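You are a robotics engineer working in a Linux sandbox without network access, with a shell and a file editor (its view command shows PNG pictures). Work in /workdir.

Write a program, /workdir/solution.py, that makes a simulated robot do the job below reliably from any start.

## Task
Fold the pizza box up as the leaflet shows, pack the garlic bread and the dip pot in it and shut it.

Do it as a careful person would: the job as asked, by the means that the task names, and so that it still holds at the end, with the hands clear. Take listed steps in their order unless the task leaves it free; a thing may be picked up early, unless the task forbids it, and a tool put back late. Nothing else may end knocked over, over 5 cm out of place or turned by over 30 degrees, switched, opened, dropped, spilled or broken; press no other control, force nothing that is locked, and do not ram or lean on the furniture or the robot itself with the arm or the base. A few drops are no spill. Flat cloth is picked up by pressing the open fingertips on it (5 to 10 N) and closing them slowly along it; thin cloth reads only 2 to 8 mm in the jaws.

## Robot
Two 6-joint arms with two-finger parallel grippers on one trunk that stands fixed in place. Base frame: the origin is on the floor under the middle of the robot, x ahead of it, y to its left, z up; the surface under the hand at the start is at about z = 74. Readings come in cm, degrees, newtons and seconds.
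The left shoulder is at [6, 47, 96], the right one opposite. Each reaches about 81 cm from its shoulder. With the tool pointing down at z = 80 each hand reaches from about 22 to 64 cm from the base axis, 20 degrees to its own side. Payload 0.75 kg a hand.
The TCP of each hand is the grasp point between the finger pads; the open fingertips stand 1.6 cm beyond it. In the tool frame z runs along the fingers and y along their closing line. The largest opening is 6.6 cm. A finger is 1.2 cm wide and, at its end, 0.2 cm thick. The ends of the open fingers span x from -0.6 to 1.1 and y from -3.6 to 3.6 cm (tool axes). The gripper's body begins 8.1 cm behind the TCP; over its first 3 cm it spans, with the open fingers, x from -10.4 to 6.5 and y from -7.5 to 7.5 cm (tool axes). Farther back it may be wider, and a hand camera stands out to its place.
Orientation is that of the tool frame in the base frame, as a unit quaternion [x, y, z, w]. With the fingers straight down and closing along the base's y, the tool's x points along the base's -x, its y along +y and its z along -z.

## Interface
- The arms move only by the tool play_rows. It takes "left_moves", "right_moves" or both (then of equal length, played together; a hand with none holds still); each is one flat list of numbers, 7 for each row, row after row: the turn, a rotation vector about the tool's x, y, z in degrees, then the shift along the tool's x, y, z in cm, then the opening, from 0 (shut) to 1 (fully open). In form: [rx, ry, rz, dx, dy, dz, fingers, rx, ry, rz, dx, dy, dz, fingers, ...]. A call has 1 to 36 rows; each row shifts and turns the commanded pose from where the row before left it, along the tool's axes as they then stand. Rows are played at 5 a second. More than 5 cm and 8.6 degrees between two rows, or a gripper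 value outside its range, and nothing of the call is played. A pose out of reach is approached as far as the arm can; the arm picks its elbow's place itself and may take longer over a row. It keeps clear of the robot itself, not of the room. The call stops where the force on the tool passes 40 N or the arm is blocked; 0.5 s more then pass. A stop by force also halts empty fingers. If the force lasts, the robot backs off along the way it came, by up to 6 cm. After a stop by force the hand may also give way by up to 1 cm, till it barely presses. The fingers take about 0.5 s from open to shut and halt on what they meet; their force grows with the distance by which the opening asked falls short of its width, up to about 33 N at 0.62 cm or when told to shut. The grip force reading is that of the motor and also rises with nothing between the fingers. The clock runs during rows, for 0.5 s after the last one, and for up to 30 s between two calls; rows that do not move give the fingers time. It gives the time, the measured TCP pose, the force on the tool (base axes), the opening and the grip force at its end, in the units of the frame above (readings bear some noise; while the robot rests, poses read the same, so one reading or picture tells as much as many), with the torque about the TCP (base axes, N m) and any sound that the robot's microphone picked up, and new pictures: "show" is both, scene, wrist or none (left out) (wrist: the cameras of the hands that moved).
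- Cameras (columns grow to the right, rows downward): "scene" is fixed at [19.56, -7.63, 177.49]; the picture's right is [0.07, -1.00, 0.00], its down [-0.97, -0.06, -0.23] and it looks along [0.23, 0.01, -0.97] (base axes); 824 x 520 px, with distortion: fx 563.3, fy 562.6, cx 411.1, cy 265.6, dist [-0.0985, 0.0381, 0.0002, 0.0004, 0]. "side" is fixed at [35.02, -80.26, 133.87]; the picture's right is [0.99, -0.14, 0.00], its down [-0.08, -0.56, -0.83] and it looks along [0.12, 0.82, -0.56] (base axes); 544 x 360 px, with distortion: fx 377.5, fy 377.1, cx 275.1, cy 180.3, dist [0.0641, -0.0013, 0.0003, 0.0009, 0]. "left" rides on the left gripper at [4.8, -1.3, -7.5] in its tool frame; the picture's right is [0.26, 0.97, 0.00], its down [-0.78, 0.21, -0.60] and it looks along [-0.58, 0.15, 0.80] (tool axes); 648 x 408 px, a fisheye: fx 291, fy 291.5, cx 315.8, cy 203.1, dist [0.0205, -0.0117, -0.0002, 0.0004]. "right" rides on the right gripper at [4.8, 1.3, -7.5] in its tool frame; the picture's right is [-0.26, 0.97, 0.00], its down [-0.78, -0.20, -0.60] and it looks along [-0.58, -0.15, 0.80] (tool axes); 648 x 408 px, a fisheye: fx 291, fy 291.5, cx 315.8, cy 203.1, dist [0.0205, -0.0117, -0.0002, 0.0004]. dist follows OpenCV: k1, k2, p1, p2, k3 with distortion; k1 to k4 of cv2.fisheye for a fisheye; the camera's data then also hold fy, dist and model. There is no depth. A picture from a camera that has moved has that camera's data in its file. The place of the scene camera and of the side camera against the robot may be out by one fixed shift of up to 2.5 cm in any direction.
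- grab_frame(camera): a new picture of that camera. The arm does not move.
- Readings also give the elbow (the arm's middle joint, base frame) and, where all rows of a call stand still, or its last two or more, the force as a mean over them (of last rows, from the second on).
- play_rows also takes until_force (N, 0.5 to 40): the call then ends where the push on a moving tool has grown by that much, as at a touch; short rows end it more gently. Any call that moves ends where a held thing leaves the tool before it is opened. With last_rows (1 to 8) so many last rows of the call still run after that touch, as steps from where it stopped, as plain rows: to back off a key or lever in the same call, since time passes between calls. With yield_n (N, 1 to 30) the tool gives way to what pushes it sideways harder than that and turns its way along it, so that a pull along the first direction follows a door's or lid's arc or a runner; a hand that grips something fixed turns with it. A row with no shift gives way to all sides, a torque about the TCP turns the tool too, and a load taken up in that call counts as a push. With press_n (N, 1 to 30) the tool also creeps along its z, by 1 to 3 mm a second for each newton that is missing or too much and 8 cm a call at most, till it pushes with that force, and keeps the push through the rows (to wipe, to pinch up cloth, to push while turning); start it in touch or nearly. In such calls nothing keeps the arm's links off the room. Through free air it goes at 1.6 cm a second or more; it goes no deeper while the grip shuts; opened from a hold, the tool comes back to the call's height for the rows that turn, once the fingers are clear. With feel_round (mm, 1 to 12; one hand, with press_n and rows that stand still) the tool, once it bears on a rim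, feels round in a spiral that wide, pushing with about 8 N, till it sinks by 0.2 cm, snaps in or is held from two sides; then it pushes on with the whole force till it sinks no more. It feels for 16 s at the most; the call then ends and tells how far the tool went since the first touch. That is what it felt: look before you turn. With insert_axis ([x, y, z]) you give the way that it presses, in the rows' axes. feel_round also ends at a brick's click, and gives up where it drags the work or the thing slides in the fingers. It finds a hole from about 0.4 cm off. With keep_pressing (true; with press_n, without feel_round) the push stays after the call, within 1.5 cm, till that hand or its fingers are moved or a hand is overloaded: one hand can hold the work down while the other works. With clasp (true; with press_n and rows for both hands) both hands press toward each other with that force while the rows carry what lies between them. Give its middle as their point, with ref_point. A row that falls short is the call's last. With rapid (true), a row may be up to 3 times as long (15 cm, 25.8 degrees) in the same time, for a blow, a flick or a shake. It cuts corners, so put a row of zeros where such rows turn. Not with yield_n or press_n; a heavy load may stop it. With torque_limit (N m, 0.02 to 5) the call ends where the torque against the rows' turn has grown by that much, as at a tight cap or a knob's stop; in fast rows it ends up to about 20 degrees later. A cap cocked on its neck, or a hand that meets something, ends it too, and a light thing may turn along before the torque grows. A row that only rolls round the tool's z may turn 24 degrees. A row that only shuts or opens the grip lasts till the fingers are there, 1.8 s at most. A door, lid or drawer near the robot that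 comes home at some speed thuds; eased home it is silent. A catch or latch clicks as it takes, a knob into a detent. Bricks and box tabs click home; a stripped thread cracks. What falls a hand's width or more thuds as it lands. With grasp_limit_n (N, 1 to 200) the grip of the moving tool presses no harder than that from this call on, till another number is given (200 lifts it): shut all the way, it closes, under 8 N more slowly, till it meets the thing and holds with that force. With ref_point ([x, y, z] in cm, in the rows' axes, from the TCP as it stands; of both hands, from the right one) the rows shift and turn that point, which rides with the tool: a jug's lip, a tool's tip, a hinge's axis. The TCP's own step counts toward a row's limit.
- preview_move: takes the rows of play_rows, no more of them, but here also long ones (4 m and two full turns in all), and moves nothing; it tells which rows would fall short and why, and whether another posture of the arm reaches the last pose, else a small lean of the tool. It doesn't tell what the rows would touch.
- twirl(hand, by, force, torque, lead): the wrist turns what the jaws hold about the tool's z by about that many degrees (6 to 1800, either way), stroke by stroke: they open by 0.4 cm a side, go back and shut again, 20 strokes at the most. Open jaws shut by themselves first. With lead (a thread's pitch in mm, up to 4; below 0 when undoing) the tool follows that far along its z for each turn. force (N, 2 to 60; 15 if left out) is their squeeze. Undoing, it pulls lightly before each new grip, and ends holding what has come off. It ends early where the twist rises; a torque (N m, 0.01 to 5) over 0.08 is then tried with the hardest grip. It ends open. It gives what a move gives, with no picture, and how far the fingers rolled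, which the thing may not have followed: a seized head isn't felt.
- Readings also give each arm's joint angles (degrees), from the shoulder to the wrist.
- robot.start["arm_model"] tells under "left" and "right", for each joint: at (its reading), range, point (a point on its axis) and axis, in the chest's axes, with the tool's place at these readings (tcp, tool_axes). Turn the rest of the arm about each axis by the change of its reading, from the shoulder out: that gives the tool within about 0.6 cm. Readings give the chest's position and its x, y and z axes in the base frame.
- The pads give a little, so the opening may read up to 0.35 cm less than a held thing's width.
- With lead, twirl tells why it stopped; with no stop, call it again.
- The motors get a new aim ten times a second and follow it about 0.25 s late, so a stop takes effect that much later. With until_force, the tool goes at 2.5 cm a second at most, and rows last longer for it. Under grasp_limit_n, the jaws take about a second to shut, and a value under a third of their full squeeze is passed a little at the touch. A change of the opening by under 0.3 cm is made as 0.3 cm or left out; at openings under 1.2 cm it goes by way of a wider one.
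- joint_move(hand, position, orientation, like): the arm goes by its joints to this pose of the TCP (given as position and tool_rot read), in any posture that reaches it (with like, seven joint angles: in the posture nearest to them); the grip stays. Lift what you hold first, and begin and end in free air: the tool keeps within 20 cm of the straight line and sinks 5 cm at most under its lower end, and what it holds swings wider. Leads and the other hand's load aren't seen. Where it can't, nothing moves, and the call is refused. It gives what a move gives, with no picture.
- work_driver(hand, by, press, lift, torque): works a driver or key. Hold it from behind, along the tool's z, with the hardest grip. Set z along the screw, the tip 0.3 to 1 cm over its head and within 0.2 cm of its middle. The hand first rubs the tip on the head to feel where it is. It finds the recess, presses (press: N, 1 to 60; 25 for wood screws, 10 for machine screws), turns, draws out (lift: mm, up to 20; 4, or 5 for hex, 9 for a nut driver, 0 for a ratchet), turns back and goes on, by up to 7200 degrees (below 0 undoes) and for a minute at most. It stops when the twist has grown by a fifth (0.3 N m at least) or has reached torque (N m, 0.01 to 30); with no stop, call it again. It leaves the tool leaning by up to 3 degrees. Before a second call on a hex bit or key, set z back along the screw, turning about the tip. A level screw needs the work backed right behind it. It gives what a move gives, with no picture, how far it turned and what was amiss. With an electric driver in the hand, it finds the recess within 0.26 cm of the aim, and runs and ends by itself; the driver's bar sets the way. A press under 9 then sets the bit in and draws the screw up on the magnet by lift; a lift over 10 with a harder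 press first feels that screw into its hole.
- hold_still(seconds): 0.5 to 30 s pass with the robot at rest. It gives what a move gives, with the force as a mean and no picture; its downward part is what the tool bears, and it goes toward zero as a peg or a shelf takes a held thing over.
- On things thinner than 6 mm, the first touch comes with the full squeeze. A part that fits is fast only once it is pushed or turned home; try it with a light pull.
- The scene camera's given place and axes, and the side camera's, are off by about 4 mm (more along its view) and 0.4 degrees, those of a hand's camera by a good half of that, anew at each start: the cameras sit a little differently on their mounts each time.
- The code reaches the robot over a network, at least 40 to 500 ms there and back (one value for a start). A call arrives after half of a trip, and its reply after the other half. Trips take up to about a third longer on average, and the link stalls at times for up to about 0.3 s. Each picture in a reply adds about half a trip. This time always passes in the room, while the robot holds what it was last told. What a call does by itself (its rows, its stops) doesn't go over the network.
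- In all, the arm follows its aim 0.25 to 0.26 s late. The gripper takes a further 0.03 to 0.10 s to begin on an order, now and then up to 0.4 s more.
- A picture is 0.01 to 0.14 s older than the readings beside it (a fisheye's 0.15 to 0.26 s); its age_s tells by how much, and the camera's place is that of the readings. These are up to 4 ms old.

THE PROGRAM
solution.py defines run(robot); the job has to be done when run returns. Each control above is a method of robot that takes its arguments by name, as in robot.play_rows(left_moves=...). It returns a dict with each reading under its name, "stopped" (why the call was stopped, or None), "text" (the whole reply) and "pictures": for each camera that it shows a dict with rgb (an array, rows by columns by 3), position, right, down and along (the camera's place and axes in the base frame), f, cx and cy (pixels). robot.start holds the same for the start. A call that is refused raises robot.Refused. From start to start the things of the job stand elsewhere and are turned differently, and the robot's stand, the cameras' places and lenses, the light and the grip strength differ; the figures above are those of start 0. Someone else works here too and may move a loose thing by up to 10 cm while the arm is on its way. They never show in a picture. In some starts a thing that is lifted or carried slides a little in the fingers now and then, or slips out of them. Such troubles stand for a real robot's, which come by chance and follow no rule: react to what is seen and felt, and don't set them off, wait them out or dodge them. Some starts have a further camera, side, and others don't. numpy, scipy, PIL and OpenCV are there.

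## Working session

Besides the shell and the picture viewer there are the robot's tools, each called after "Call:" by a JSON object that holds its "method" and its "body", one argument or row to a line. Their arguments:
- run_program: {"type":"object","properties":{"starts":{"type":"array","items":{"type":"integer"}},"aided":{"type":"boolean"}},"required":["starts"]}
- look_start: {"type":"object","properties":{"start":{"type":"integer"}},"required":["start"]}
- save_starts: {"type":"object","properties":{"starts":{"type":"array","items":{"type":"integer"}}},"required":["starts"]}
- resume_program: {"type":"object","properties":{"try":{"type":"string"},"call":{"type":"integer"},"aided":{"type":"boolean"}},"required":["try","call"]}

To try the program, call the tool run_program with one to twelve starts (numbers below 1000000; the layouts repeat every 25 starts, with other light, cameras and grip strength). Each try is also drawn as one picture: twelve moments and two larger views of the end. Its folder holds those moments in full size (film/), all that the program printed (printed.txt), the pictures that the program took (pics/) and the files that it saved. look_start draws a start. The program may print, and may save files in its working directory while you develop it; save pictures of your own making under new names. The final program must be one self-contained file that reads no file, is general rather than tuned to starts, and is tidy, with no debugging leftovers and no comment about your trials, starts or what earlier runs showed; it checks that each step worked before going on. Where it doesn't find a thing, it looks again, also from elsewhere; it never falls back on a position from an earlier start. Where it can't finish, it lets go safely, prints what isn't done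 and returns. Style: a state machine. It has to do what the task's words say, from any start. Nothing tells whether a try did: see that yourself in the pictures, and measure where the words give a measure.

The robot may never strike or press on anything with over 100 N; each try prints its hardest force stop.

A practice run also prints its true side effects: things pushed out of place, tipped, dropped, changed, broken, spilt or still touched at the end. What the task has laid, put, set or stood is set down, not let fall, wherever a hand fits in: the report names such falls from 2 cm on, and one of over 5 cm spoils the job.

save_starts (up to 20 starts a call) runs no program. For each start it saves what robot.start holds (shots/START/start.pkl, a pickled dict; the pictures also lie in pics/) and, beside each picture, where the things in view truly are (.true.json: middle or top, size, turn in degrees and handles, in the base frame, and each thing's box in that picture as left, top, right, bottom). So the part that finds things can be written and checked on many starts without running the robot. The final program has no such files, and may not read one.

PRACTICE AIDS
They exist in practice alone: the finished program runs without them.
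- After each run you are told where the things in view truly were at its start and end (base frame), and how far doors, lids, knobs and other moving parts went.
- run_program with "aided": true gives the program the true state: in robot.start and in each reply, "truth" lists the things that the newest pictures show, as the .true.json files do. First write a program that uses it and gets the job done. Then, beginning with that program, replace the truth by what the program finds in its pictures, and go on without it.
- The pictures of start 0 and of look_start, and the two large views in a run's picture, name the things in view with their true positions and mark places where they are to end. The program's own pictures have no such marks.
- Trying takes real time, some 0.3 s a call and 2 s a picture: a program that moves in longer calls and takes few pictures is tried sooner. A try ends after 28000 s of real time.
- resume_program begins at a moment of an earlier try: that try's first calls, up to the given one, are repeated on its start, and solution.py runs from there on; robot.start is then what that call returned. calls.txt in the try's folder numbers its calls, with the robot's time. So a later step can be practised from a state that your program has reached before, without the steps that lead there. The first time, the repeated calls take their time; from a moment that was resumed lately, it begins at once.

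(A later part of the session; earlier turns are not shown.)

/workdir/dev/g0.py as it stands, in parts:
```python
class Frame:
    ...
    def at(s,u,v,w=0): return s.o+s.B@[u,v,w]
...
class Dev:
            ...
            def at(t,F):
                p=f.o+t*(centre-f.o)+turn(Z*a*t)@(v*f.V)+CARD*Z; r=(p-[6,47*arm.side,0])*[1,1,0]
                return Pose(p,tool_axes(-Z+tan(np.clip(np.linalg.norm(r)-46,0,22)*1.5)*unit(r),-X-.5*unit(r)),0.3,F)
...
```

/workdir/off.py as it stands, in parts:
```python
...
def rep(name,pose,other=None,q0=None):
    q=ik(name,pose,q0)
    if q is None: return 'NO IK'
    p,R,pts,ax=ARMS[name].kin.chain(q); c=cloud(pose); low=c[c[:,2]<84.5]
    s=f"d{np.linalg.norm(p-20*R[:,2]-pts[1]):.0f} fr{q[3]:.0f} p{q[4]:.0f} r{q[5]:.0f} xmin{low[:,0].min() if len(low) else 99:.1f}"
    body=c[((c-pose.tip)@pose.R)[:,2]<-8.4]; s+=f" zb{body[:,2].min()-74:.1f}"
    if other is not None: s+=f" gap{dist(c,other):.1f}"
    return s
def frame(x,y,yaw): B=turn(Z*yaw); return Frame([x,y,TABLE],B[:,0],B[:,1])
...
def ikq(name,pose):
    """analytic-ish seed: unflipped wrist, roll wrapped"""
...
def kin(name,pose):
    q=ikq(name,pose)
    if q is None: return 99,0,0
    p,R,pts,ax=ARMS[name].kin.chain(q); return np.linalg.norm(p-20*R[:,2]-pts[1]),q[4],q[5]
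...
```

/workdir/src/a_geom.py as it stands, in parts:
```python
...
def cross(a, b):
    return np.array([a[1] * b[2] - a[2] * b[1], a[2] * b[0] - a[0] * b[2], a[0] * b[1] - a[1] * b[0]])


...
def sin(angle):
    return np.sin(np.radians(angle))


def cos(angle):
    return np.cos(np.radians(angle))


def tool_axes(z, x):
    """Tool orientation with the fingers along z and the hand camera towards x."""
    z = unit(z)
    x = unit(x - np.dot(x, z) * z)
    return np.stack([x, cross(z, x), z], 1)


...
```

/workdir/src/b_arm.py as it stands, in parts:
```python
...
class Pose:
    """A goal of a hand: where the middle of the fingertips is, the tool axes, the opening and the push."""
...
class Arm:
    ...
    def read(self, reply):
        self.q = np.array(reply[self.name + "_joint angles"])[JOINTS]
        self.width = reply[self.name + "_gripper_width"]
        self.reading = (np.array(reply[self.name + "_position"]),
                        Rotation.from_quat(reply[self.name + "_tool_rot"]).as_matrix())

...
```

```bash
cd /workdir; cat dev/tools.py dev/e4.py dev/g0.py dev/g1.py dev/g2.py
```

```text
# ---- dev tools
import pickle, glob, time
np.set_printoptions(precision=2, suppress=True, linewidth=200)
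class Spy:
    def __init__(s,r): s.r=r; s.n=0; s.truth={t['name']:t for t in r.start.get('truth') or []}; s.Refused=r.Refused; s.start=r.start; s.pics=[]; s.time=0; s.tag=''
    def __getattr__(s,a):
        f=getattr(s.r,a)
        def call(**k):
            s.n+=1; r=f(**k); s.last=r if 'time' in r else s.__dict__.get('last'); s.time=r.get('time',s.time)
            s.truth.update({t['name']:t for t in r.get('truth') or []})
            for c,p in (r.get('pictures') or {}).items(): s.pics.append(dict(n=s.n,tag=s.tag,cam=c,pic=p,truth=dict(s.truth),r={k:v for k,v in (s.last or s.start).items() if k not in('pictures','truth','text','arm_model')}))
            for l in r['text'].split('\n'):
                if any(w in l for w in('sound','heard','click','thud')): print('   SOUND',s.n,l[:120])
                elif a!='preview_move' and not re.match(r'(time|left_|right_|left joints|right joints|taken|chest|picture|truth|$)',l) and l[:25] not in s.__dict__.setdefault('seen',set()): s.seen.add(l[:25]); print('   TEXT',s.n,l[:260])
            return r
        return call
SHORT={'left side':'Ls','right side':'Rs','left front ear':'Lfe','right front ear':'Rfe','left back ear':'Lbe','right back ear':'Rbe','front wall':'fw','wall top':'wt','inner wall':'iw','back wall':'bw','lid':'lid','left lid wing':'Lw','right lid wing':'Rw','lid flap':'fl'}
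def angles(spy):
    T=spy.truth
    if 'pizza box' not in T: return ''
    b=T['pizza box']
    return ' '.join(f"{v}={T['pizza box '+k]['now']:.0f}" for k,v in SHORT.items() if 'pizza box '+k in T and abs(T['pizza box '+k]['now'])>0.6)+f" box={b['centre']} {b['yaw']:.0f} t{b['tilt']}"
def _make(n): return object.__new__(globals()[n])
class Pk(pickle.Pickler):
    def persistent_id(s,o): return 'make' if o is _make else 'spy' if isinstance(o,Spy) else None
    def reducer_override(s,o):
        n=type(o).__name__
        if not isinstance(o,type) and globals().get(n) is type(o) and type(o).__module__==Spy.__module__: return _make,(n,),o.__dict__
        return NotImplemented
def ckpt(job,name):
    spy=job.rig.robot
    with open(f'ck_{name}.pkl','wb') as f: Pk(f).dump((spy.n,spy.truth,job))
    print('CKPT',name,spy.n)
def load(robot,run,name):
    spy=Spy(robot); u=pickle.Unpickler(open(glob.glob(f'/workdir/runs/{run}*/ck_{name}.pkl')[0],'rb'))
    class U(pickle.Unpickler):
        def persistent_load(s,i): return _make if i=='make' else spy
    spy.n,spy.truth,job=U(open(glob.glob(f'/workdir/runs/{run}*/ck_{name}.pkl')[0],'rb')).load(); return job
def dump(spy): pickle.dump(spy.pics,open('log.pkl','wb'))

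class J: pass
def finger(at,R,width,toward,force=(0,0,0),floor=True):
    """Pose whose finger on the side 'toward' has the lowest inner corner of its end at 'at'."""
    s=np.sign(R[:,1]@toward); x=-np.sign(R[2,0])*TIP_HALF_WIDTH*min(1,abs(R[2,0])/0.1)
    tip=at-R@[x,s*width/2,0]
    return Pose(tip+Z*max(0,-s*R[2,1]*0.2),R,width,force)

LOG=[]; _play=Rig.play
def _logged(s,plans,free,options):
    r=_play(s,plans,free,options); l=s.robot.last
    for a in plans: LOG.append(dict(n=s.robot.n,name=a.name,q=a.q,aim=a.aim,sent=a.sent,F=np.array(l[a.name+'_contact_force']),T=np.array(l[a.name+'_torque']),ask=a.goal.force,way=a.way,trim=a.trim.copy(),free=free,read=a.reading,cmd=a.command))
    return r
Rig.play=_logged
def dumplog(): pickle.dump(LOG,open('arm.pkl','wb'))
def cal(robot):
    spy=Spy(robot); rig=Rig(spy); job=J(); job.rig=rig; t0=time.process_time()
    for a in rig.arms.values(): rig.jump(a,Pose([28,a.side*52,104],DOWN,6.6))
    views=[rig.picture(c) for c in rig.cameras if c not in HANDS]
    def bal(v,centre):
        g=v.table_colour(v.given,centre)
        if g is not None: v.balance(g)
    for v in views: bal(v,[42,0])
    place,score=match_blank(views[0],views[0].given,np.r_[-60:61:3,120:241:3]); print('coarse',place,score,angles(spy))
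    mid=on_table(place,np.array([0,8.,0]))
    for k in range(5):
      for a in rig.arms.values():
        s=a.side
        dx,dy,h,z,x=[(-4,20,26,(0,-.1,-1),(-1,-.2,0)),(-6,16,16,(0,-.6,-1),(-1,.5,0)),(-8,17,20,(.1,-.7,-1),(-.2,1,0)),(2,22,14,(.2,-.3,-1),(.6,1,0)),(-10,24,22,(.4,-.2,-1),(-1,1,0))][k]
        m=np.array([1,s,1]); job.__dict__.setdefault('w',{})[a]=[Pose([40+dx,mid[1]+s*dy,TABLE+h],tool_axes(m*z,-m*x*[1,1,1]*-1),6.6)]
      rig.move(job.w,free=True)
      for a in rig.arms.values():
        v=rig.picture(a.name); bal(v,place); views.append(v)
    t1=time.process_time(); place,err,share=calibrate(views,place); print(place,share,time.process_time()-t1)
    for k,e in err.items(): print(k,e)
    for a in rig.arms.values(): a.offset=err[a.name][6:]; a.goal=a.now()
    job.place,job.err=place,err; del job.w
    job.t0=spy.truth['pizza box']['centre']; ckpt(job,'cal'); return job
class Frame:
    def __init__(s,o,U,V): s.o,s.U,s.V=np.asarray(o,float),U,V; s.B=np.stack([U,V,Z],1)
    def at(s,u,v,w=0): return s.o+s.B@[u,v,w]
    def local(s,p): return (p-s.o)@s.B
def tan(a): return np.tan(np.radians(a))
def tframe(job):
    T=job.rig.robot.truth; b=T['pizza box']; c=np.array(b['centre'][:2]); yaw=b['yaw']
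    V=turn(Z*yaw)[:,1]
    if 'pizza box lid' in T:
        d=unit(np.r_[np.array(T['pizza box lid']['centre'][:2])-c,0])
        if d@V>0.9999 and abs(T['pizza box back wall']['now'])<20: V=d
    U=cross(V,Z); U=U*np.sign(U[0])
    return Frame(np.r_[c+job.place[:2]-job.t0[:2],TABLE],U,V)
def info(arm):
    p,R,pts,ax=arm.kin.chain(arm.q); return f"d{np.linalg.norm(p-20*R[:,2]-pts[1]):.0f} p{arm.q[4]:.0f}"
class Dev:
    def __init__(s,job):
        s.job=job; s.rig=job.rig; s.spy=job.rig.robot; s.look()
        s.B=s.rig.arms['left' if s.f.V[1]>0 else 'right']; s.A=s.rig.arms['right' if s.f.V[1]>0 else 'left']; s.m=s.B.side
    def look(s): s.f=tframe(s.job)
    def F(s,a): return 'F%.0f'%np.linalg.norm(s.spy.last[a.name+'_contact_force'])
    def err(s,a): return (a.now().tip-a.goal.tip)@s.f.B
    def st(s,tag,a): print(tag,s.err(a),s.F(a),info(a),angles(s.spy))
    def ang(s,k): return s.spy.truth['pizza box '+{v:k for k,v in SHORT.items()}[k]]['now']
    def LR(s,sd): return 'R' if sd*s.m>0 else 'L'
    def own(s,arm): return s.f.V if arm is s.B else -s.f.V
    def go(s,arm,*poses,**k):
        if not s.rig.move({arm:list(poses)},**k): raise Failed('stopped')
    def travel(s,arm,pose,height=8):
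        g=arm.goal; top=TABLE+height
        s.go(arm,g.but(Z*max(0,top-g.tip[2]),force=0*Z),pose.but(Z*max(0,top-pose.tip[2])),pose,free=True)
    def park(s,arm,height=12): s.travel(arm,Pose([34,arm.side*30,TABLE+height+2],DOWN,arm.goal.width),height)
    def hold(s,arm,u,v,lean=35,force=18,height=8,way=None):
        own=s.own(arm) if way is None else way; R=tool_axes(-Z-tan(lean)*own,own)
        p=Pose(s.f.at(u,v,CARD+TIP_HALF_WIDTH*sin(lean)),R,OPENING)
        s.travel(arm,p.but(0.8*Z),height); s.go(arm,p,p.but(force=-force*Z),step=.4)
    def pred(s,a):
        p,R,pts,ax=a.kin.chain(a.q); w,_=a.kin.torques(a.q,0*Z); J=np.c_[np.cross(ax,p-pts)/100,ax]
        return -np.linalg.solve(J,STIFFNESS*(a.sent-a.q-SAG_PER_LOAD*w-a.trim.mean(0)))[:3].round(0),np.round(s.spy.last[a.name+'_contact_force'])
    def slide(s,centre,yaw,vA=-4,vB=22,force=5,height=6):
        f=s.f; V=turn(Z*yaw*s.m)@Y*s.m; centre=np.r_[np.array(centre)*[1,s.m],TABLE]
        a=np.degrees(np.arctan2(cross(f.V,V)[2],f.V@V)); down={}; path={}; up={}
        for arm,v in ((s.A,vA),(s.B,vB)):
            def at(t,F):
                p=f.o+t*(centre-f.o)+turn(Z*a*t)@(v*f.V)+CARD*Z; r=(p-[6,47*arm.side,0])*[1,1,0]
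                return Pose(p,tool_axes(-Z+tan(np.clip(np.linalg.norm(r)-46,0,22)*1.5)*unit(r),-X-.5*unit(r)),0.3,F)
            p=at(0,0*Z); g=arm.goal; down[arm]=[g.but(Z*max(0,TABLE+height-g.tip[2]),force=0*Z),p.but(Z*height),p.but(.8*Z)]
            n=int(max(np.linalg.norm(centre-f.o)+abs(a)*.4,2)/1.5)+1
            path[arm]=[p,p.but(force=-force*Z)]+[at(t,-force*Z+.7*force*unit(at(1,Z).tip-at(0,Z).tip)) for t in np.linspace(0,1,n+1)]+[at(1,0*Z),at(1,0*Z).but(1.5*Z)]
        s.rig.move(down,free=True); s.rig.move(path,step=2); s.look()
    def peg(s,arm,lean): return tool_axes(-Z-tan(lean)*s.own(arm),-s.f.U)
class Dev1(Dev):
    def stand(s,arm,u,v,lean,way,x=None,force=11,height=8):
        R=tool_axes(-Z-tan(lean)*unit(way),-s.f.U if x is None else x)
        p=Pose(s.f.at(u,v,CARD+.1),R,0.3)
        s.travel(arm,p.but(0.8*Z),height); s.go(arm,p,p.but(force=-3*Z),step=.4); s.rig.press(arm,-force*Z); print('stand',s.F(arm),info(arm))
    def rise(s,*arms,h=3):
        s.rig.move({a:[a.goal.but(h*Z,force=0*Z)] for a in arms})
    def lift(s,arm,H,hinge,N,L,push=12,press=4,lean=25,height=8,pull=8,upto=40,counter=.4):
        R=turn(cross(Z,N)*-1)@s.peg(arm,lean); P=lambda r,w,F=0*Z:Pose(hinge+(r+.52)*N+(w+.09)*Z,R,0.3,F)
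        s.travel(arm,P(L+.7,.6),height); h=H.goal
        s.go(arm,P(L+.7,0),P(L+.7,0,-2*Z),P(L+.3,0,-Z),P(L,0,-Z),P(L,0,-Z-4*N),P(L,0,-press*Z-6*N),step=.4)
        way=[P(L,0,-press*Z-push*N)]*2
        for a in (0,4,8,12,17,22,28,34,upto):
            rad=cos(a)*N+sin(a)*Z; way.append(P(L*cos(a),L*sin(a),-push*rad*min(1,1.4-a/45)+pull*min(1,a/10)*(cos(a)*Z-sin(a)*N)*min(1,1.4-a/45)))
        s.go(arm,*way)
        out=f"{s.err(arm)} {s.F(arm)} {s.F(H)} {angles(s.spy)[:16]}"
        s.go(arm,P(L+1.5,L*sin(upto)+.3),step=1.5); return out
    def fold(s,arm,hinge,N,L,lean=27,tilt=0,upto=140,height=5):
        R=turn(cross(Z,N)*tilt)@s.peg(arm,lean); r=L-1.2; al=tan(11-tilt)
        def arc(a):
            t=cos(a)*Z-sin(a)*N
            if a<=90:
                w=max(.25,L*sin(a)-1.2)
                return Pose(hinge+(L*cos(a)+.15*sin(a)+.52+al*(L*sin(a)-w))*N+w*Z,R,.3,4*t*min(1,a/35)-2*N*cos(a))
            return Pose(hinge+r*(cos(a)*N+sin(a)*Z)+.25*Z-.15*t+.52*N,R,.3,4.5*t)
        s.travel(arm,Pose(hinge+(L+1.5)*N+.3*Z,R,.3),height); s.rig.settle(arm,within=.2)
        s.go(arm,*[arc(a) for a in np.arange(15,91,7.5)],step=1); s.st('at90',arm)
        s.go(arm,*[arc(a) for a in np.linspace(98,upto,6)],step=1); s.st('flat',arm)
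        s.go(arm,*[arc(a).but(force=0*Z) for a in np.linspace(upto-10,95,4)],arc(90).but(2.5*N+.5*Z,force=0*Z),step=1.2); s.st('free',arm)
    def side(s,sd,**k):
        P_,H_=(s.B,s.A) if sd<0 else (s.A,s.B); s.look(); N=sd*s.f.U; sv=-sd; vh=1.5 if sd<0 else 3.5; hd=58 if sd<0 else 40
        s.stand(H_,sd*1,vh,27,s.own(H_)*cos(hd)-N*sin(hd),force=18); key=s.LR(sd)+'s'
        for it in range(4):
            s.look(); o=s.lift(P_,H_,s.f.at(sd*9.17,vh+sv),sd*s.f.U,4.87,height=8 if it==0 else 2,**k); print('lift',o,'->',angles(s.spy))
            if s.ang(key)>5: break
        else: raise Failed('no lift')
        s.look(); s.fold(P_,s.f.at(sd*9.17,7*sv),sd*s.f.U,4.87,tilt=0 if sd<0 else 15)
        s.rise(P_,H_,h=7); s.park(P_); s.park(H_)
    def away(s,arm,p,most=25):
        r=(p-[6,47*arm.side,0])*[1,1,0]; return unit(r)*tan(np.clip((np.linalg.norm(r)-47)*2.5,0,most))
    def ear(s,arm,sd,e,upto=160,r=4.2,w=2.3,g=82):
        s.look(); f=s.f; N=sd*f.U; E=e*f.V; up=sin(g)*Z+cos(g)*N; out=sin(g)*N-cos(g)*Z
        def arc(a,width=.9,F=1.5):
            d=cos(a)*E-sin(a)*out; t=-sin(a)*E-cos(a)*out; p=f.at(sd*9.17,e*9.32,.15)+w*up+r*d
            return Pose(p+.3*t*min(1,a/20),tool_axes(-up+d*(d@s.away(arm,p)),sd*d),width,F*t)
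        s.travel(arm,arc(0,4,0).but(.5*N),7.5)
        s.go(arm,arc(0,2,0),arc(0,.9,0),arc(0,.9,0),*[arc(a) for a in np.linspace(0,30,4)],step=1.3); s.st('ear30',arm)
        s.go(arm,*[arc(a) for a in np.linspace(45,upto,9)],step=1.3); s.st('ear',arm)
        s.go(arm,arc(upto-3,1.3,0),*[arc(a,w_,F=0) for a,w_ in zip(np.linspace(upto-15,85,5),(1.4,1.6,1.8,2,2))],arc(85,2,0).but(5*Z),step=2)
    def chain(s,arm,hinge,N,L,upto=42,push=7,pull=4,height=8):
        own=s.own(arm); R=tool_axes(-Z-tan(9)*N,s.f.U*-1); P=lambda r,w,F=0*Z:finger(hinge+r*N+w*Z,R,OPENING,N,F)
        s.travel(arm,P(L+.8,.6),height)
        s.go(arm,P(L+.8,0),P(L+.8,0,-2*Z),P(L+.4,0,-Z),P(L,0,-Z),P(L,0,-Z-4*N),P(L,0,-3*Z-push*N),step=.4)
        way=[]
        for a in np.r_[0,3,6,10:upto+1:4]:
            rad=cos(a)*N+sin(a)*Z; way.append(P(L*cos(a),L*sin(a),(-push*rad+pull*min(1,a/10)*(cos(a)*Z-sin(a)*N))*min(1,1.4-a/45)))
        s.go(arm,*way); s.st('chain',arm); s.go(arm,P(L+1.5,L*sin(upto)+.3),step=1.5)
    def drag(s,arm,x,y=None):
        s.look(); by=np.array([x-s.f.o[0],0 if y is None else y-s.f.o[1],0]); g=arm.goal; F=g.force
        s.go(arm,g.but(by,force=-9*Z+3*unit(by)),step=1.2); s.rig.press(arm,F); s.look(); s.st('dragged',arm)
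END=np.array([.52,.37]); TAPER=np.array([.21,.41])
def peg_at(point,R,toward,force=0*Z):
    return Pose(point-END@np.abs(toward@R[:,:2])*toward+END@np.abs(R[2,:2])*Z,R,.3,force)
def overhang(R,toward):
    return (TAPER@np.abs(toward@R[:,:2])-toward@R[:,2])/-R[2,2]
class Dev2(Dev1):
    keys=None
    def st(s,tag,a):
        t=angles(s.spy).split(' box='); print(tag,s.err(a),s.F(a),info(a),' '.join(w for w in t[0].split() if s.keys is None or w.split('=')[0] in s.keys),t[1])
    def pry(s,arm,R,hinge,N,L,push=13,press=4,pull=8,upto=40,height=8):
        P=lambda r,w,F=0*Z:peg_at(hinge+r*N+w*Z,R,-N,F)
        s.travel(arm,P(L+.8,.6),height)
        s.go(arm,P(L+.8,0),P(L+.8,-.1,-2*Z),P(L+.4,-.1,-Z),P(L,-.1,-Z),P(L,-.1,-Z-4*N),P(L,-.1,-press*Z-6*N),step=.4)
        way=[P(L,-.1,-press*Z-push*N)]*2
        for a in (0,4,8,12,17,22,28,34,upto):
            rad=cos(a)*N+sin(a)*Z; way.append(P(L*cos(a),L*sin(a)-.1,-push*rad*min(1,1.4-a/45)+pull*min(1,a/10)*(cos(a)*Z-sin(a)*N)*min(1,1.4-a/45)))
        s.go(arm,*way); s.st('pry',arm)
        s.go(arm,P(L+1.5,L*sin(upto)+.3),step=1.5)
    def arc(s,R,hinge,N,L,a,F=4.5,deep=1.2):
        t=cos(a)*Z-sin(a)*N
        if a<=90:
            w=max(.15,L*sin(a)-deep)
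            return peg_at(hinge+(L*cos(a)+.15*sin(a)+max(0,overhang(R,-N))*(L*sin(a)-w))*N+w*Z,R,-N,F*t*min(1,a/35)-F/2*N*cos(a))
        return peg_at(hinge+(L-deep)*(cos(a)*N+sin(a)*Z)+.15*Z-.15*t,R,-N,F*t)
    def snap(s,*cams):
        for c in cams: s.spy.grab_frame(camera=c)
    def front_hook(s,upto=150):
        A,B=s.A,s.B; s.look(); f=s.f
        s.stand(B,0,-12.6,35,f.V+.2*f.U,force=17,height=8); s.look(); f=s.f; V=f.V
        R=tool_axes(-Z+tan(22)*V,-f.U)
        for i in range(4):
            s.pry(A,R,f.at(0,-14.55),-V,5.42,upto=48,height=8 if i==0 else 2); s.look(); f=s.f
            if s.ang('wt')+s.ang('iw')>5: break
        s.rise(B,h=8); s.stand(B,0,4,27,f.V+.3*f.U,force=17); s.look(); f=s.f
        R=tool_axes(-Z+tan(25)*V,-f.U); h=f.at(0,-14.55); L=5.42
        s.travel(A,peg_at(h-(L+1.5)*V+.2*Z,R,V),2)
        s.go(A,*[s.arc(R,h,-V,L,a) for a in np.r_[15:91:7.5,np.linspace(98,upto,7)]],step=1); s.st('hook',A)
        s.go(A,*[s.arc(R,h,-V,L,a,F=0) for a in np.linspace(upto-10,55,6)],step=1.2); s.st('free',A)
        R=tool_axes(-Z+tan(26)*V,-f.U)
        for i in range(4):
            s.look(); h=s.f.at(0,-9.65); s.pry(A,R,h,-V,5.05,height=2); s.st('rel',A)
            if s.ang('fw')>7: break
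        s.look(); h=s.f.at(0,-9.65); L=4.9; s.travel(A,peg_at(h-(L+1.2)*V+.15*Z,R,V),1)
        s.go(A,*[s.arc(R,h,-V,L,a) for a in np.arange(10,61,5)],step=1); s.st('60',A)
        for a in (75,90):
            s.go(A,*[s.arc(R,h,-V,L,x,F=6) for x in (a-10,a-5,a)],step=1); s.st(str(a),A)
        s.go(A,*[s.arc(R,h,-V,L,a,F=0) for a in (80,70,60,50,40)],s.arc(R,h,-V,L,35,F=0).but(-V),step=1.2); s.st('free',A)
    def straddle(s,v,w,lean,width,F=0*Z,skew=.15,u=0):
        """(v,w): the end of the trailing finger's inner face."""
        f=s.f; y=cos(lean)*f.V+sin(lean)*Z; z=unit(sin(lean)*f.V-cos(lean)*Z-skew*min(1,lean/25)*f.U)
        return Pose(f.at(u,v,w)+y*width/2,tool_axes(z,-f.U),width,F)
```

```bash
cd /workdir; cat dev/g3.py dev/g4.py dev/x16.py dev/x17.py dev/x13.py common.py ld.py off.py
```

```text
class Dev3(Dev2):
    def dwell(s,t=6): s.rig.take(s.spy.hold_still(seconds=t))
    def side(s,sd,top=147):
        P_,H_=(s.B,s.A) if sd<0 else (s.A,s.B); s.look(); N=sd*s.f.U; sv=-sd; vh=1.5 if sd<0 else 3.5; hd=58 if sd<0 else 40
        s.stand(H_,sd*1,vh,27,s.own(H_)*cos(hd)-N*sin(hd),force=18); key=s.LR(sd)+'s'
        for it in range(5):
            s.look(); s.pry(P_,s.peg(P_,25),s.f.at(sd*9.17,vh+sv),sd*s.f.U,4.87,push=14,height=8 if it==0 else 2)
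            if s.ang(key)>5: break
        else: raise Failed('no lift')
        s.look(); N=sd*s.f.U; h=s.f.at(sd*9.17,7*sv); R=turn(cross(Z,N)*(0 if sd<0 else 15))@s.peg(P_,27)
        arc=lambda a,F=4.5:s.arc(R,h,N,4.87,a,F=F,deep=1.2 if a<=90 else 1.2-.5*min(1,(a-90)/40))
        s.travel(P_,peg_at(h+6.4*N+.2*Z,R,-N),5); s.rig.settle(P_,within=.2)
        s.go(P_,*[arc(a) for a in np.r_[15:91:7.5,98:135:9]],*[arc(a,F) for a,F in zip(np.linspace(138,top,3),(6,8,10))],step=1); s.st('top',P_); s.dwell(); s.st('dwelt',P_)
        s.go(P_,*[arc(a,0) for a in np.linspace(top-10,95,4)],arc(90,0).but(2.5*N+.5*Z),step=1.2); s.st('free',P_)
        s.rise(P_,H_,h=7); s.park(P_); s.park(H_)
    def ear(s,arm,sd,e,upto=150,r=4.2,w=2.6,g=86,touch=False):
        s.look(); f=s.f; N=sd*f.U; E=e*f.V
        def arc(a,width=.9,F=1.5):
            g_=g-10*np.clip((a-100)/50,0,1); up=sin(g_)*Z+cos(g_)*N; out=sin(g_)*N-cos(g_)*Z
            d=cos(a)*E-sin(a)*out; t=-sin(a)*E-cos(a)*out; p=f.at(sd*9.17,e*9.32,.15)+w*up+r*d
            return Pose(p+.3*t*np.clip(a/20,0,1),tool_axes(-up+d*(d@s.away(arm,p)),sd*d),width,F*t)
        s.travel(arm,arc(-15,4.5,0),7.5)
        s.go(arm,arc(-15,2,0),arc(-15,.9,0),arc(-15,.9,0),*[arc(a) for a in np.linspace(-10,upto,15)],step=1.3); s.dwell(5); s.st('ear',arm)
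        s.go(arm,arc(upto-3,1.3,0),*[arc(a,w_,F=0) for a,w_ in zip(np.linspace(upto-15,88,5),(1.4,1.6,1.8,2,2))],arc(88,2,0).but(5*Z),step=2)
        if touch: s.touch(arm,sd,e*5)
    def touch(s,arm,sd,v):
        f=s.f; N=sd*f.U; h=f.at(sd*9.17,v); R=tool_axes(-Z-tan(12)*N*(sd<0)*.5+s.away(arm,h+3*N),-f.U)
        P=lambda r,F=0*Z:peg_at(h+r*N+3.3*Z,R,-N,F)
        s.travel(arm,P(3),7); s.go(arm,P(1.2),P(.1,-2*N),P(.1,-2*N),step=.6); s.st('touch',arm); s.go(arm,P(2),P(2).but(4*Z))
    def hook(s,upto=150):
        A,B=s.A,s.B; s.look(); f=s.f
        s.stand(B,0,-12.6,35,f.V+.2*f.U,force=17,height=8); s.look(); f=s.f; V=f.V
        R=tool_axes(-Z+tan(22)*V,-f.U)
        for i in range(4):
            s.pry(A,R,f.at(0,-14.55),-V,5.42,upto=48,push=14,height=8 if i==0 else 2); s.look(); f=s.f
            if s.ang('wt')+s.ang('iw')>5: break
        s.rise(B,h=8); s.stand(B,0,4,27,f.V+.3*f.U,force=17); s.look(); f=s.f
        R=tool_axes(-Z+tan(25)*V,-f.U); h=f.at(0,-14.55); L=5.42
        s.travel(A,peg_at(h-(L+1.5)*V+.2*Z,R,V),2)
        s.go(A,*[s.arc(R,h,-V,L,a) for a in np.r_[15:91:7.5,np.linspace(98,upto,7)]],step=1); s.dwell(); s.st('hook',A)
        s.go(A,*[s.arc(R,h,-V,L,a,F=0) for a in np.linspace(upto-10,65,6)],step=1.2); s.st('free',A)
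        R=tool_axes(-Z+tan(26)*V,-f.U)
        for i in range(4):
            s.look(); h=s.f.at(0,-9.65); s.pry(A,R,h,-V,5.05,height=2); s.st('rel',A)
            if s.ang('fw')>7: break
class Dev4(Dev3):
    def rim(s,R,hinge,N,L,a,push,pull):
        """The peg at the rim of a flap that stands at the angle a."""
        rad,t=cos(a)*N+sin(a)*Z,cos(a)*Z-sin(a)*N; r=L-np.interp(a,[45,90,130],[0,.9,.7])
        at=hinge+r*rad+np.interp(a,[45,100],[-.1,.15])*Z-np.interp(a,[0,90],[0,.15])*t+np.interp(a,[45,75,100],[0,.5,0])*N
        return peg_at(at,R,-N,-push*np.interp(a,[15,45,90],[1,.6,0])*rad+pull*min(1,a/10)*t)
    def meet(s,arm,R,hinge,N,L,push,height):
        P=lambda r,w,F=0*Z:peg_at(hinge+r*N+w*Z,R,-N,F)
        s.travel(arm,P(L+.8,.6),height)
        s.go(arm,P(L+.8,0),P(L+.8,-.1,-2*Z),P(L+.4,-.1,-Z),P(L,-.1,-Z),P(L,-.1,-Z-.4*push*N),P(L,-.1,-3*Z-.6*push*N),step=.4)
        return [P(L,-.1,-3*Z-push*N)]
    def pry(s,arm,R,hinge,N,L,push=9,upto=36,height=8):
        way=s.meet(arm,R,hinge,N,L,push,height)
        s.go(arm,*way,*[s.rim(R,hinge,N,L,a,push,6) for a in (0,12,20,28,upto,upto,upto,upto)]); s.st('pry',arm)
        s.go(arm,peg_at(hinge+(L+1.5)*N+(L*sin(upto)+.3)*Z,R,-N),step=1.5)
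    def sweep(s,arm,R,hinge,N,L,top,push=6,last=5,height=2):
        way=s.meet(arm,R,hinge,N,L,push,height)
        s.go(arm,*way,*[s.rim(R,hinge,N,L,a,push,np.interp(a,[top-12,top],[4.5,last])) for a in np.linspace(0,top,int(top/8))]); s.st('top',arm); s.dwell(); s.st('dwelt',arm)
        s.go(arm,*[s.rim(R,hinge,N,L,a,0,0) for a in np.linspace(top-10,95,4)],s.rim(R,hinge,N,L,90,0,0).but(2.5*N+.5*Z),step=1.2); s.st('free',arm)
    def side(s,sd,top=148):
        P_,H_=(s.B,s.A) if sd<0 else (s.A,s.B); s.look(); N=sd*s.f.U; sv=-sd; vh=1.5 if sd<0 else 3.5; hd=58 if sd<0 else 40
        s.stand(H_,sd*1,vh,27,s.own(H_)*cos(hd)-N*sin(hd),force=16); key=s.LR(sd)+'s'
        for it in range(3):
            s.look(); s.pry(P_,s.peg(P_,25),s.f.at(sd*9.17,vh+sv),sd*s.f.U,4.87,height=8 if it==0 else 6)
            s.look(); N=sd*s.f.U; R=turn(cross(Z,N)*(0 if sd<0 else 8))@s.peg(P_,27)
            s.sweep(P_,R,s.f.at(sd*9.17,7*sv),N,4.87,top,last=11)
            if s.ang(key)>75: break
        else: raise Failed('no lift')
        s.rise(P_,H_,h=7); s.park(P_); s.park(H_)
    def hook(s,upto=155):
        A,B=s.A,s.B; s.look(); f=s.f
        s.stand(B,0,-12.6,35,f.V+.2*f.U,force=16,height=8); s.look(); f=s.f; V=f.V
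        R=tool_axes(-Z+tan(22)*V,-f.U)
        for i in range(4):
            s.pry(A,R,f.at(0,-14.55),-V,5.42,upto=52,push=10,height=8 if i==0 else 2); s.look(); f=s.f
            if s.ang('wt')+s.ang('iw')>5: break
        s.rise(B,h=8); s.stand(B,0,4,27,f.V+.3*f.U,force=16); s.look(); f=s.f
        R=tool_axes(-Z+tan(25)*V,-f.U); s.sweep(A,R,f.at(0,-14.55),-V,5.42,upto)
        R=tool_axes(-Z+tan(26)*V,-f.U)
        for i in range(4):
            s.look(); h=s.f.at(0,-9.65); s.pry(A,R,h,-V,5.05,push=10,height=2); s.st('rel',A)
            if s.ang('fw')>7: break
def run(robot):
    job=load(robot,'039','station'); d=Dev4(job); A,B=d.A,d.B; spy=d.spy; d.keys='Ls Rs Lfe Rfe Lbe Rbe'.split()
    try:
        d.side(1); d.side(-1); ckpt(job,'sides')
        d.slide([37,-3],-3,vA=-13,vB=28,force=8,height=8); d.park(B); d.look(); f=d.f
        d.stand(A,2,-3,22,-f.V+.3*f.U,force=16); d.drag(A,35.5,4); ckpt(job,'s2')
        d.ear(B,1,1); d.ear(B,-1,1); d.park(B); d.drag(A,37,-3); d.rise(A,h=6); d.park(A); d.look(); f=d.f
        d.stand(B,2,3,22,f.V+.3*f.U,force=16); ckpt(job,'back'); d.ear(A,1,-1,touch=True); d.ear(A,-1,-1,touch=True); d.park(A); d.drag(B,35.5,8.5)
        d.rise(B,h=8); ckpt(job,'ears'); d.keys='Ls Rs Lfe Rfe fw wt iw'.split()
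        d.hook(); ckpt(job,'hook'); d.snap('left')
    except Failed as e: print('FAILED',e)
    dumplog(); dump(spy)
def run(robot):
    job=load(robot,'040','far'); d=Dev3(job); A,B=d.A,d.B; spy=d.spy; d.keys=['Ls']
    try:
        d.look(); f=d.f; N=-f.U
        d.stand(A,-1,1.5,27,d.own(A)*cos(58)-N*sin(58),force=18); first=True
        def trial(tag,kind,lean,tilt,push,rows,pull=6,top=12,dz=-.1):
            nonlocal first
            d.look(); f=d.f; N=-f.U; h=f.at(-9.17,3.5); L=4.87; z=-Z-tan(lean)*f.V-tan(tilt)*N
            R=tool_axes(z,-f.U if kind=='x' else f.V)
            if kind=='o': P=lambda r,w,F=0*Z:finger(h+r*N+w*Z,R,3.5,N,F)
            else: P=lambda r,w,F=0*Z:peg_at(h+r*N+w*Z,R,-N,F)
            d.travel(B,P(L+.8,.6),8 if first else 1); first=False
            d.go(B,P(L+.8,0),P(L+.8,dz,-2*Z),P(L+.4,dz,-Z),P(L,dz,-Z),P(L,dz,-Z-4*N),P(L,dz,-4*Z-6*N),step=.4); e0=d.err(B); t0=B.now().tip
            way=[P(L,dz,-4*Z-push*N)]*2
            for a in np.linspace(0,top,rows+1):
                rad=cos(a)*N+sin(a)*Z; way.append(P(L*cos(a),L*sin(a)+dz,-push*rad+pull*min(1,a/10)*(cos(a)*Z-sin(a)*N)))
            d.go(B,*way); mv=(B.now().tip-t0)@f.B
            print(tag,kind,lean,tilt,'push',push,'rows',rows,'e0',e0,'moved',mv,'card %.2f'%(L*sin(d.ang('Ls'))),d.F(B),info(B))
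            d.go(B,P(L+1.5,1.5),step=1.5)
        for push,rows in ((14,3),(14,1),(10,3),(10,1),(7,1),(18,1)): trial('',  'x',25,0,push,rows)
        for push,rows in ((14,3),(10,3),(10,1)): trial('','x',25,12,push,rows)
        for push,rows in ((14,3),(10,3)): trial('','x',10,12,push,rows)
        for push,rows in ((14,3),(10,3),(10,1),(7,1)): trial('','o',20,8,push,rows)
    except Failed as e: print('FAILED',e,angles(spy))
    dumplog(); dump(spy)
def run(robot):
    job=load(robot,'051','hook'); d=Dev2(job); A,B=d.A,d.B; spy=d.spy; d.keys='Ls Rs Lfe Rfe fw wt iw'.split()
    try:
        d.look(); f=d.f; V=f.V; S=4.8
        def lead(a,e,r=4.3):
            L=np.array([-9.65-4.9*cos(a)+r*cos(e)-.25*sin(e),.15+4.9*sin(a)+r*sin(e)+.25*cos(e)])
            T=L-S*np.array([cos(35),sin(35)]); return d.straddle(*T,35,S,2*V)
        p=lead(43,84).but(-2.5*V,force=0*Z); d.go(A,A.goal.but(-4*V),p.but(-2*V),p,free=True); d.st('ready',A)
        d.go(A,lead(43,84),lead(55,65),lead(65,48),step=1); d.st('a65',A)
        d.go(A,lead(72,36),d.straddle(-10.7,4.3,35,S,3*V),step=1); d.st('a80',A)
        d.go(A,d.straddle(-9.8,4.2,35,S,6*V),step=.5); d.st('a90',A)
        for lam in (25,15,5):
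            d.go(A,d.straddle(-9.8,4.2,lam,S,6*V-2*Z),step=.5,swing=3); d.st(f'l{lam}',A)
        ckpt(job,'flat')
        for e in (20,35,50,65,80,90):
            L=np.array([-8.96+3.8*cos(e)+.15*sin(e),5.05-3.8*sin(e)+.15*cos(e)])
            d.go(A,d.straddle(-9.8,L[1],0,L[0]+9.8,(6-6*sin(e))*V-6*cos(e)*Z),step=.4); d.st(f'e{e} w{A.width}',A)
        ckpt(job,'down')
        d.go(A,A.goal.but(width=.3),A.goal.but(width=.3),A.goal.but(width=.3)); d.st(f'sq w{A.width}',A)
        d.go(A,A.goal.but(width=3),A.goal.but(width=3),A.goal.but(8*Z,width=3)); d.st('off',A); ckpt(job,'front'); d.snap('left')
    except Failed as e: print('FAILED',e)
    dumplog(); dump(spy)
import pickle,json,glob,numpy as np,cv2
def truth(i):
    T={}
    for f in glob.glob(f'/workdir/shots/{i}/pics/*.true.json'):
        for t in json.load(open(f))['things']: T[t['name']]=t
    return T
def start(i): return pickle.load(open(f'/workdir/shots/{i}/start.pkl','rb'))
def project(c,P):
    P=np.asarray(P,float).reshape(-1,3)-np.array(c['position'])
    X=P@np.array(c['right']);Y=P@np.array(c['down']);Z=P@np.array(c['along'])
    d=np.array(c['dist'])
    if c['model']=='fisheye':
        r=np.hypot(X,Y);th=np.arctan2(r,Z);t2=th*th
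        td=th*(1+d[0]*t2+d[1]*t2**2+d[2]*t2**3+d[3]*t2**4)
        x=X/np.maximum(r,1e-9)*td;y=Y/np.maximum(r,1e-9)*td
    else:
        a=X/Z;b=Y/Z;r2=a*a+b*b;k=1+d[0]*r2+d[1]*r2**2+d[4]*r2**3
        x=a*k+2*d[2]*a*b+d[3]*(r2+2*a*a);y=b*k+d[2]*(r2+2*b*b)+2*d[3]*a*b
    return np.stack([c['f']*x+c['cx'],c['fy']*y+c['cy']],-1)
def ortho(c,o,yaw,ur,vr,res,z=74.3):
    u=np.arange(ur[0],ur[1],res);v=np.arange(vr[0],vr[1],res)
    U,V=np.meshgrid(u,v);cs,sn=np.cos(np.radians(yaw)),np.sin(np.radians(yaw))
    P=np.stack([o[0]+cs*U-sn*V,o[1]+sn*U+cs*V,np.full(U.shape,z)],-1)
    px=project(c,P).reshape(U.shape+(2,)).astype(np.float32)
    return cv2.remap(c['rgb'],px[...,0],px[...,1],cv2.INTER_CUBIC)
from scipy.spatial.transform import Rotation as Rot
np.set_printoptions(precision=2, suppress=True, linewidth=200)
def plane(c,o,a,b,ar,br,res):
    U,V=np.meshgrid(np.arange(ar[0],ar[1],res),np.arange(br[0],br[1],res))
    P=np.asarray(o)+U[...,None]*a+V[...,None]*b
    px=project(c,P).reshape(U.shape+(2,)).astype(np.float32)
    return cv2.remap(c['rgb'],px[...,0],px[...,1],cv2.INTER_CUBIC)
def gam(x,g=0.6): return (255*(x/255.)**g).astype(np.uint8)
def pose(r,h): return np.array(r[h+'_position']),Rot.from_quat(r[h+'_tool_rot']).as_matrix()
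def last(): return sorted(glob.glob('/workdir/runs/*'))[-1]
def log(d=None): return pickle.load(open((d or last())+'/log.pkl','rb'))
def sheet(ims,cols,path='m1.png',scale=1.0):
    h=max(i.shape[0] for i in ims);w=max(i.shape[1] for i in ims)
    ims=[np.pad(i,((0,h-i.shape[0]),(0,w-i.shape[1]),(0,0))) for i in ims]
    while len(ims)%cols: ims.append(np.zeros_like(ims[0]))
    m=np.vstack([np.hstack(ims[r:r+cols]) for r in range(0,len(ims),cols)])
    cv2.imwrite('/workdir/'+path,cv2.resize(m,None,fx=scale,fy=scale,interpolation=cv2.INTER_AREA if scale<1 else cv2.INTER_CUBIC)[...,::-1])
def label(im,t):
    im=im.copy();cv2.putText(im,str(t),(4,16),0,0.55,(255,255,0),2);return im
# offline: load solution.py namespace and a checkpoint
import pickle,glob,numpy as np
def ns(path='/workdir/solution.py'):
    g={'__name__':'sol'}; exec(open(path).read(),g); return g
class FakeRobot:
    start={}; Refused=Exception
def ck(run,name,g=None):
    g=g or ns(); return g,g['load'](FakeRobot(),run,name)
# offline: IK, wrist pitch, gripper clearances
import pickle,sys
exec(open('/workdir/src/a_geom.py').read()); exec(open('/workdir/src/b_arm.py').read())
_t=open('/workdir/dev/tools.py').read(); exec(_t[_t.index('def finger('):])
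_t=open('/workdir/dev/f0.py').read(); exec(_t[:_t.index('def tframe')])
CARD=0.3
np.set_printoptions(precision=1,suppress=True,linewidth=200)
S0=pickle.load(open('/workdir/shots/0/start.pkl','rb')); ARMS={n:Arm(n,S0) for n in HANDS}
def boxes(w):
    b=[(-2,2,-7.7,7.7,-10,-7.3),(-3,3,-3.5,3.5,-19,-10),(2,6.5,-3,3,-10,-6.8),(-12,-2,-2.5,2.5,-14.5,-8.7)]
    for s in(1,-1):
        for z0,z1,x0,x1,t in((.7,1.69,-.35,1.1,.6),(-1,.7,-.8,1.45,1.3),(-3,-1,-1.7,1.9,2.1),(-7.3,-3,-3.3,2.6,3.1)):
            y=sorted([s*w/2,s*(w/2+t)]); b.append((x0,x1,*y,z0,z1))
    return np.array(b,float).reshape(-1,3,2)
def cloud(pose):
    P=[]
    for b in boxes(pose.width):
        g=np.stack(np.meshgrid(*[np.linspace(a,c,max(2,int((c-a)/1.2)+2)) for a,c in b]),-1).reshape(-1,3); P.append(g)
    return (np.concatenate(P)-TIP)@pose.R.T+pose.tip
def dist(P,pose):
    l=(P-pose.tip)@pose.R+TIP; b=boxes(pose.width)
    return np.linalg.norm(np.maximum(np.maximum(b[None,:,:,0]-l[:,None],l[:,None]-b[None,:,:,1]),0),axis=2).min()
def ik(name,pose,q0=None):
    a=ARMS[name]; q=a.q if q0 is None else q0
    if q0 is None:
        n=a.now()
        for t in np.linspace(.1,1,10):
            q=a.joints_for(n.towards(pose,t),q)
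            if q is None: return None
        return q
    return a.joints_for(pose,q)
def rep(name,pose,other=None,q0=None):
    q=ik(name,pose,q0)
    if q is None: return 'NO IK'
    p,R,pts,ax=ARMS[name].kin.chain(q); c=cloud(pose); low=c[c[:,2]<84.5]
    s=f"d{np.linalg.norm(p-20*R[:,2]-pts[1]):.0f} fr{q[3]:.0f} p{q[4]:.0f} r{q[5]:.0f} xmin{low[:,0].min() if len(low) else 99:.1f}"
    body=c[((c-pose.tip)@pose.R)[:,2]<-8.4]; s+=f" zb{body[:,2].min()-74:.1f}"
    if other is not None: s+=f" gap{dist(c,other):.1f}"
    return s
def frame(x,y,yaw): B=turn(Z*yaw); return Frame([x,y,TABLE],B[:,0],B[:,1])
def holdpose(f,u,v,lean,own): return Pose(f.at(u,v,CARD+.3),tool_axes(-Z-tan(lean)*own,own),6.6)
def ikq(name,pose):
    """analytic-ish seed: unflipped wrist, roll wrapped"""
    a=ARMS[name]; k=a.kin; lim=k.limits; k.limits=np.array([[-999,999]]*6)
    q=a.q.copy(); p=pose.tip-pose.R@TIP
    R0=tool_axes(pose.R[:,2],-X); q=k.solve(p+(pose.R-R0)@TIP,R0,q)
    if q is not None:
        t=turn_vector(R0.T@pose.R)[2]; s=np.sign(k.chain(q)[3][5]@R0[:,2]); q=q.copy(); q[5]=(q[5]+s*t+180)%360-180; q=k.solve(p,pose.R,q)
    k.limits=lim
    return q if q is not None and np.all((q>lim[:,0]+3)&(q<lim[:,1]-3)) else None
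def kin(name,pose):
    q=ikq(name,pose)
    if q is None: return 99,0,0
    p,R,pts,ax=ARMS[name].kin.chain(q); return np.linalg.norm(p-20*R[:,2]-pts[1]),q[4],q[5]
def walls(f,c,sides):
    """clearance of cloud from standing sides"""
    l=(c-f.o)@f.B; g=l[((l[:,2]>2)|1==1),2]
    d=9
    for sd in sides: d=min(d,np.linalg.norm(np.maximum(np.abs(l-[sd*9.17,0,2.5])-[.4,15.3,2.6],0),axis=1).min())
    return d
def xmin(c): low=c[c[:,2]<84.5]; return low[:,0].min() if len(low) else 99
```

View /workdir/start0/pics/000_scene.png

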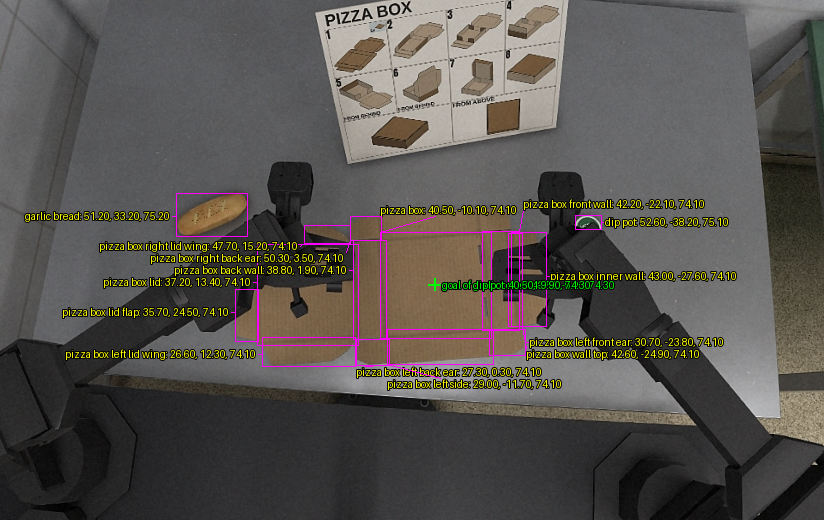

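```bash
cd /workdir; cat > o3.py <<'EOF'
exec(open('off.py').read())
print(ARMS['right'].kin.limits.T, ARMS['left'].kin.limits.T)
def jaws(h,N,ni,zi,phi,w,sx,lean=0):
    c=cos(phi)*N+sin(phi)*Z; a=-sin(phi)*N+cos(phi)*Z; T=cross(Z,N)*sx
    return Pose(h+ni*N+zi*Z+c*w/2,tool_axes(-a*cos(lean)-T*sin(lean),T),w)
f=frame(37,-9,0)
for nm,arm,h,N in (('near side','right',f.at(-9.17,-4),-f.U),('far side','right',f.at(9.17,-4),f.U),('near wing','left',f.at(-8.7,26),-f.U),('far wing','left',f.at(8.7,26),f.U),('flap','left',f.at(0,32.87),f.V),('inner','right',f.at(0,-14.55),-f.V)):
  for sx in (1,-1):
    print(nm,'x=',cross(Z,N)*sx)
    for phi in (-20,0,25,50):
        p=jaws(h,N,-.5,.3,phi,5.3,sx); q=ikq(arm,p)
        print('   ',phi,'NO' if q is None else rep(arm,p,q0=q))
EOF
python3 o3.py
```

```text
[[-175. -104.    2. -175. -105. -175.]
 [ 175.   70.  178.  175.  126.  175.]] [[-175. -104.    2. -175. -105. -175.]
 [ 175.   70.  178.  175.  126.  175.]]
near side x= [ 0. -1.  0.]
    -20 d37 fr-38 p32 r12 xmin14.6 zb5.2
    0 d40 fr-0 p40 r-30 xmin18.0 zb8.8
    25 d45 fr21 p65 r-52 xmin22.7 zb6.3
    50 d51 fr31 p91 r-58 xmin24.5 zb2.2
near side x= [-0.  1. -0.]
    -20 d36 fr-39 p31 r-167 xmin14.6 zb5.2
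    0 d39 fr0 p39 r150 xmin18.0 zb8.8
    25 d44 fr21 p64 r127 xmin22.7 zb6.3
    50 d51 fr31 p91 r121 xmin24.5 zb2.2
far side x= [0. 1. 0.]
    -20 NO
    0 d54 fr0 p63 r128 xmin40.6 zb8.8
    25 d47 fr-31 p35 r159 xmin36.2 zb6.3
    50 d42 fr-90 p38 r-140 xmin32.7 zb2.2
far side x= [-0. -1. -0.]
    -20 NO
    0 d55 fr-0 p64 r-51 xmin40.6 zb8.8
    25 d48 fr-31 p36 r-21 xmin36.2 zb6.3
    50 d43 fr-88 p38 r39 xmin32.7 zb2.2
near wing x= [ 0. -1.  0.]
    -20 d32 fr-45 p26 r-163 xmin15.1 zb5.2
    0 d36 fr0 p35 r146 xmin18.5 zb8.8
    25 d42 fr20 p62 r122 xmin23.2 zb6.3
    50 d48 fr28 p89 r116 xmin25.0 zb2.2
near wing x= [-0.  1. -0.]
    -20 d33 fr-44 p27 r16 xmin15.1 zb5.2
    0 d36 fr-0 p36 r-34 xmin18.5 zb8.8
    25 d42 fr20 p62 r-57 xmin23.2 zb6.3
    50 d49 fr29 p89 r-63 xmin25.0 zb2.2
far wing x= [0. 1. 0.]
    -20 d58 fr10 p87 r-60 xmin43.5 zb5.2
    0 d52 fr-0 p58 r-54 xmin40.1 zb8.8
    25 d44 fr-34 p31 r-20 xmin35.7 zb6.3
    50 d39 fr-97 p37 r47 xmin32.3 zb2.2
far wing x= [-0. -1. -0.]
    -20 d57 fr10 p86 r119 xmin43.5 zb5.2
    0 d51 fr0 p57 r125 xmin40.1 zb8.8
    25 d44 fr-34 p30 r160 xmin35.7 zb6.3
    50 d39 fr-99 p37 r-131 xmin32.3 zb2.2
flap x= [-1.  0.  0.]
    -20 d34 fr42 p28 r-13 xmin30.9 zb5.2
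    0 d38 fr0 p38 r34 xmin30.9 zb8.8
    25 d44 fr-20 p64 r56 xmin30.9 zb6.3
    50 d50 fr-29 p91 r62 xmin30.9 zb2.2
flap x= [ 1. -0. -0.]
    -20 d34 fr43 p27 r166 xmin24.6 zb5.2
    0 d37 fr-0 p37 r-146 xmin33.3 zb8.8
    25 d43 fr-20 p63 r-123 xmin24.6 zb6.3
    50 d50 fr-29 p91 r-118 xmin24.6 zb2.2
inner x= [1. 0. 0.]
    -20 d34 fr43 p27 r166 xmin24.6 zb5.2
    0 d37 fr-0 p37 r-145 xmin33.3 zb8.8
    25 d43 fr-20 p64 r-123 xmin24.6 zb6.3
    50 d50 fr-28 p91 r-118 xmin24.6 zb2.2
inner x= [-1. -0. -0.]
    -20 d34 fr42 p28 r-13 xmin30.9 zb5.2
    0 d38 fr0 p38 r34 xmin30.9 zb8.8
    25 d44 fr-20 p64 r56 xmin30.9 zb6.3
    50 d50 fr-29 p92 r62 xmin30.9 zb2.2
```

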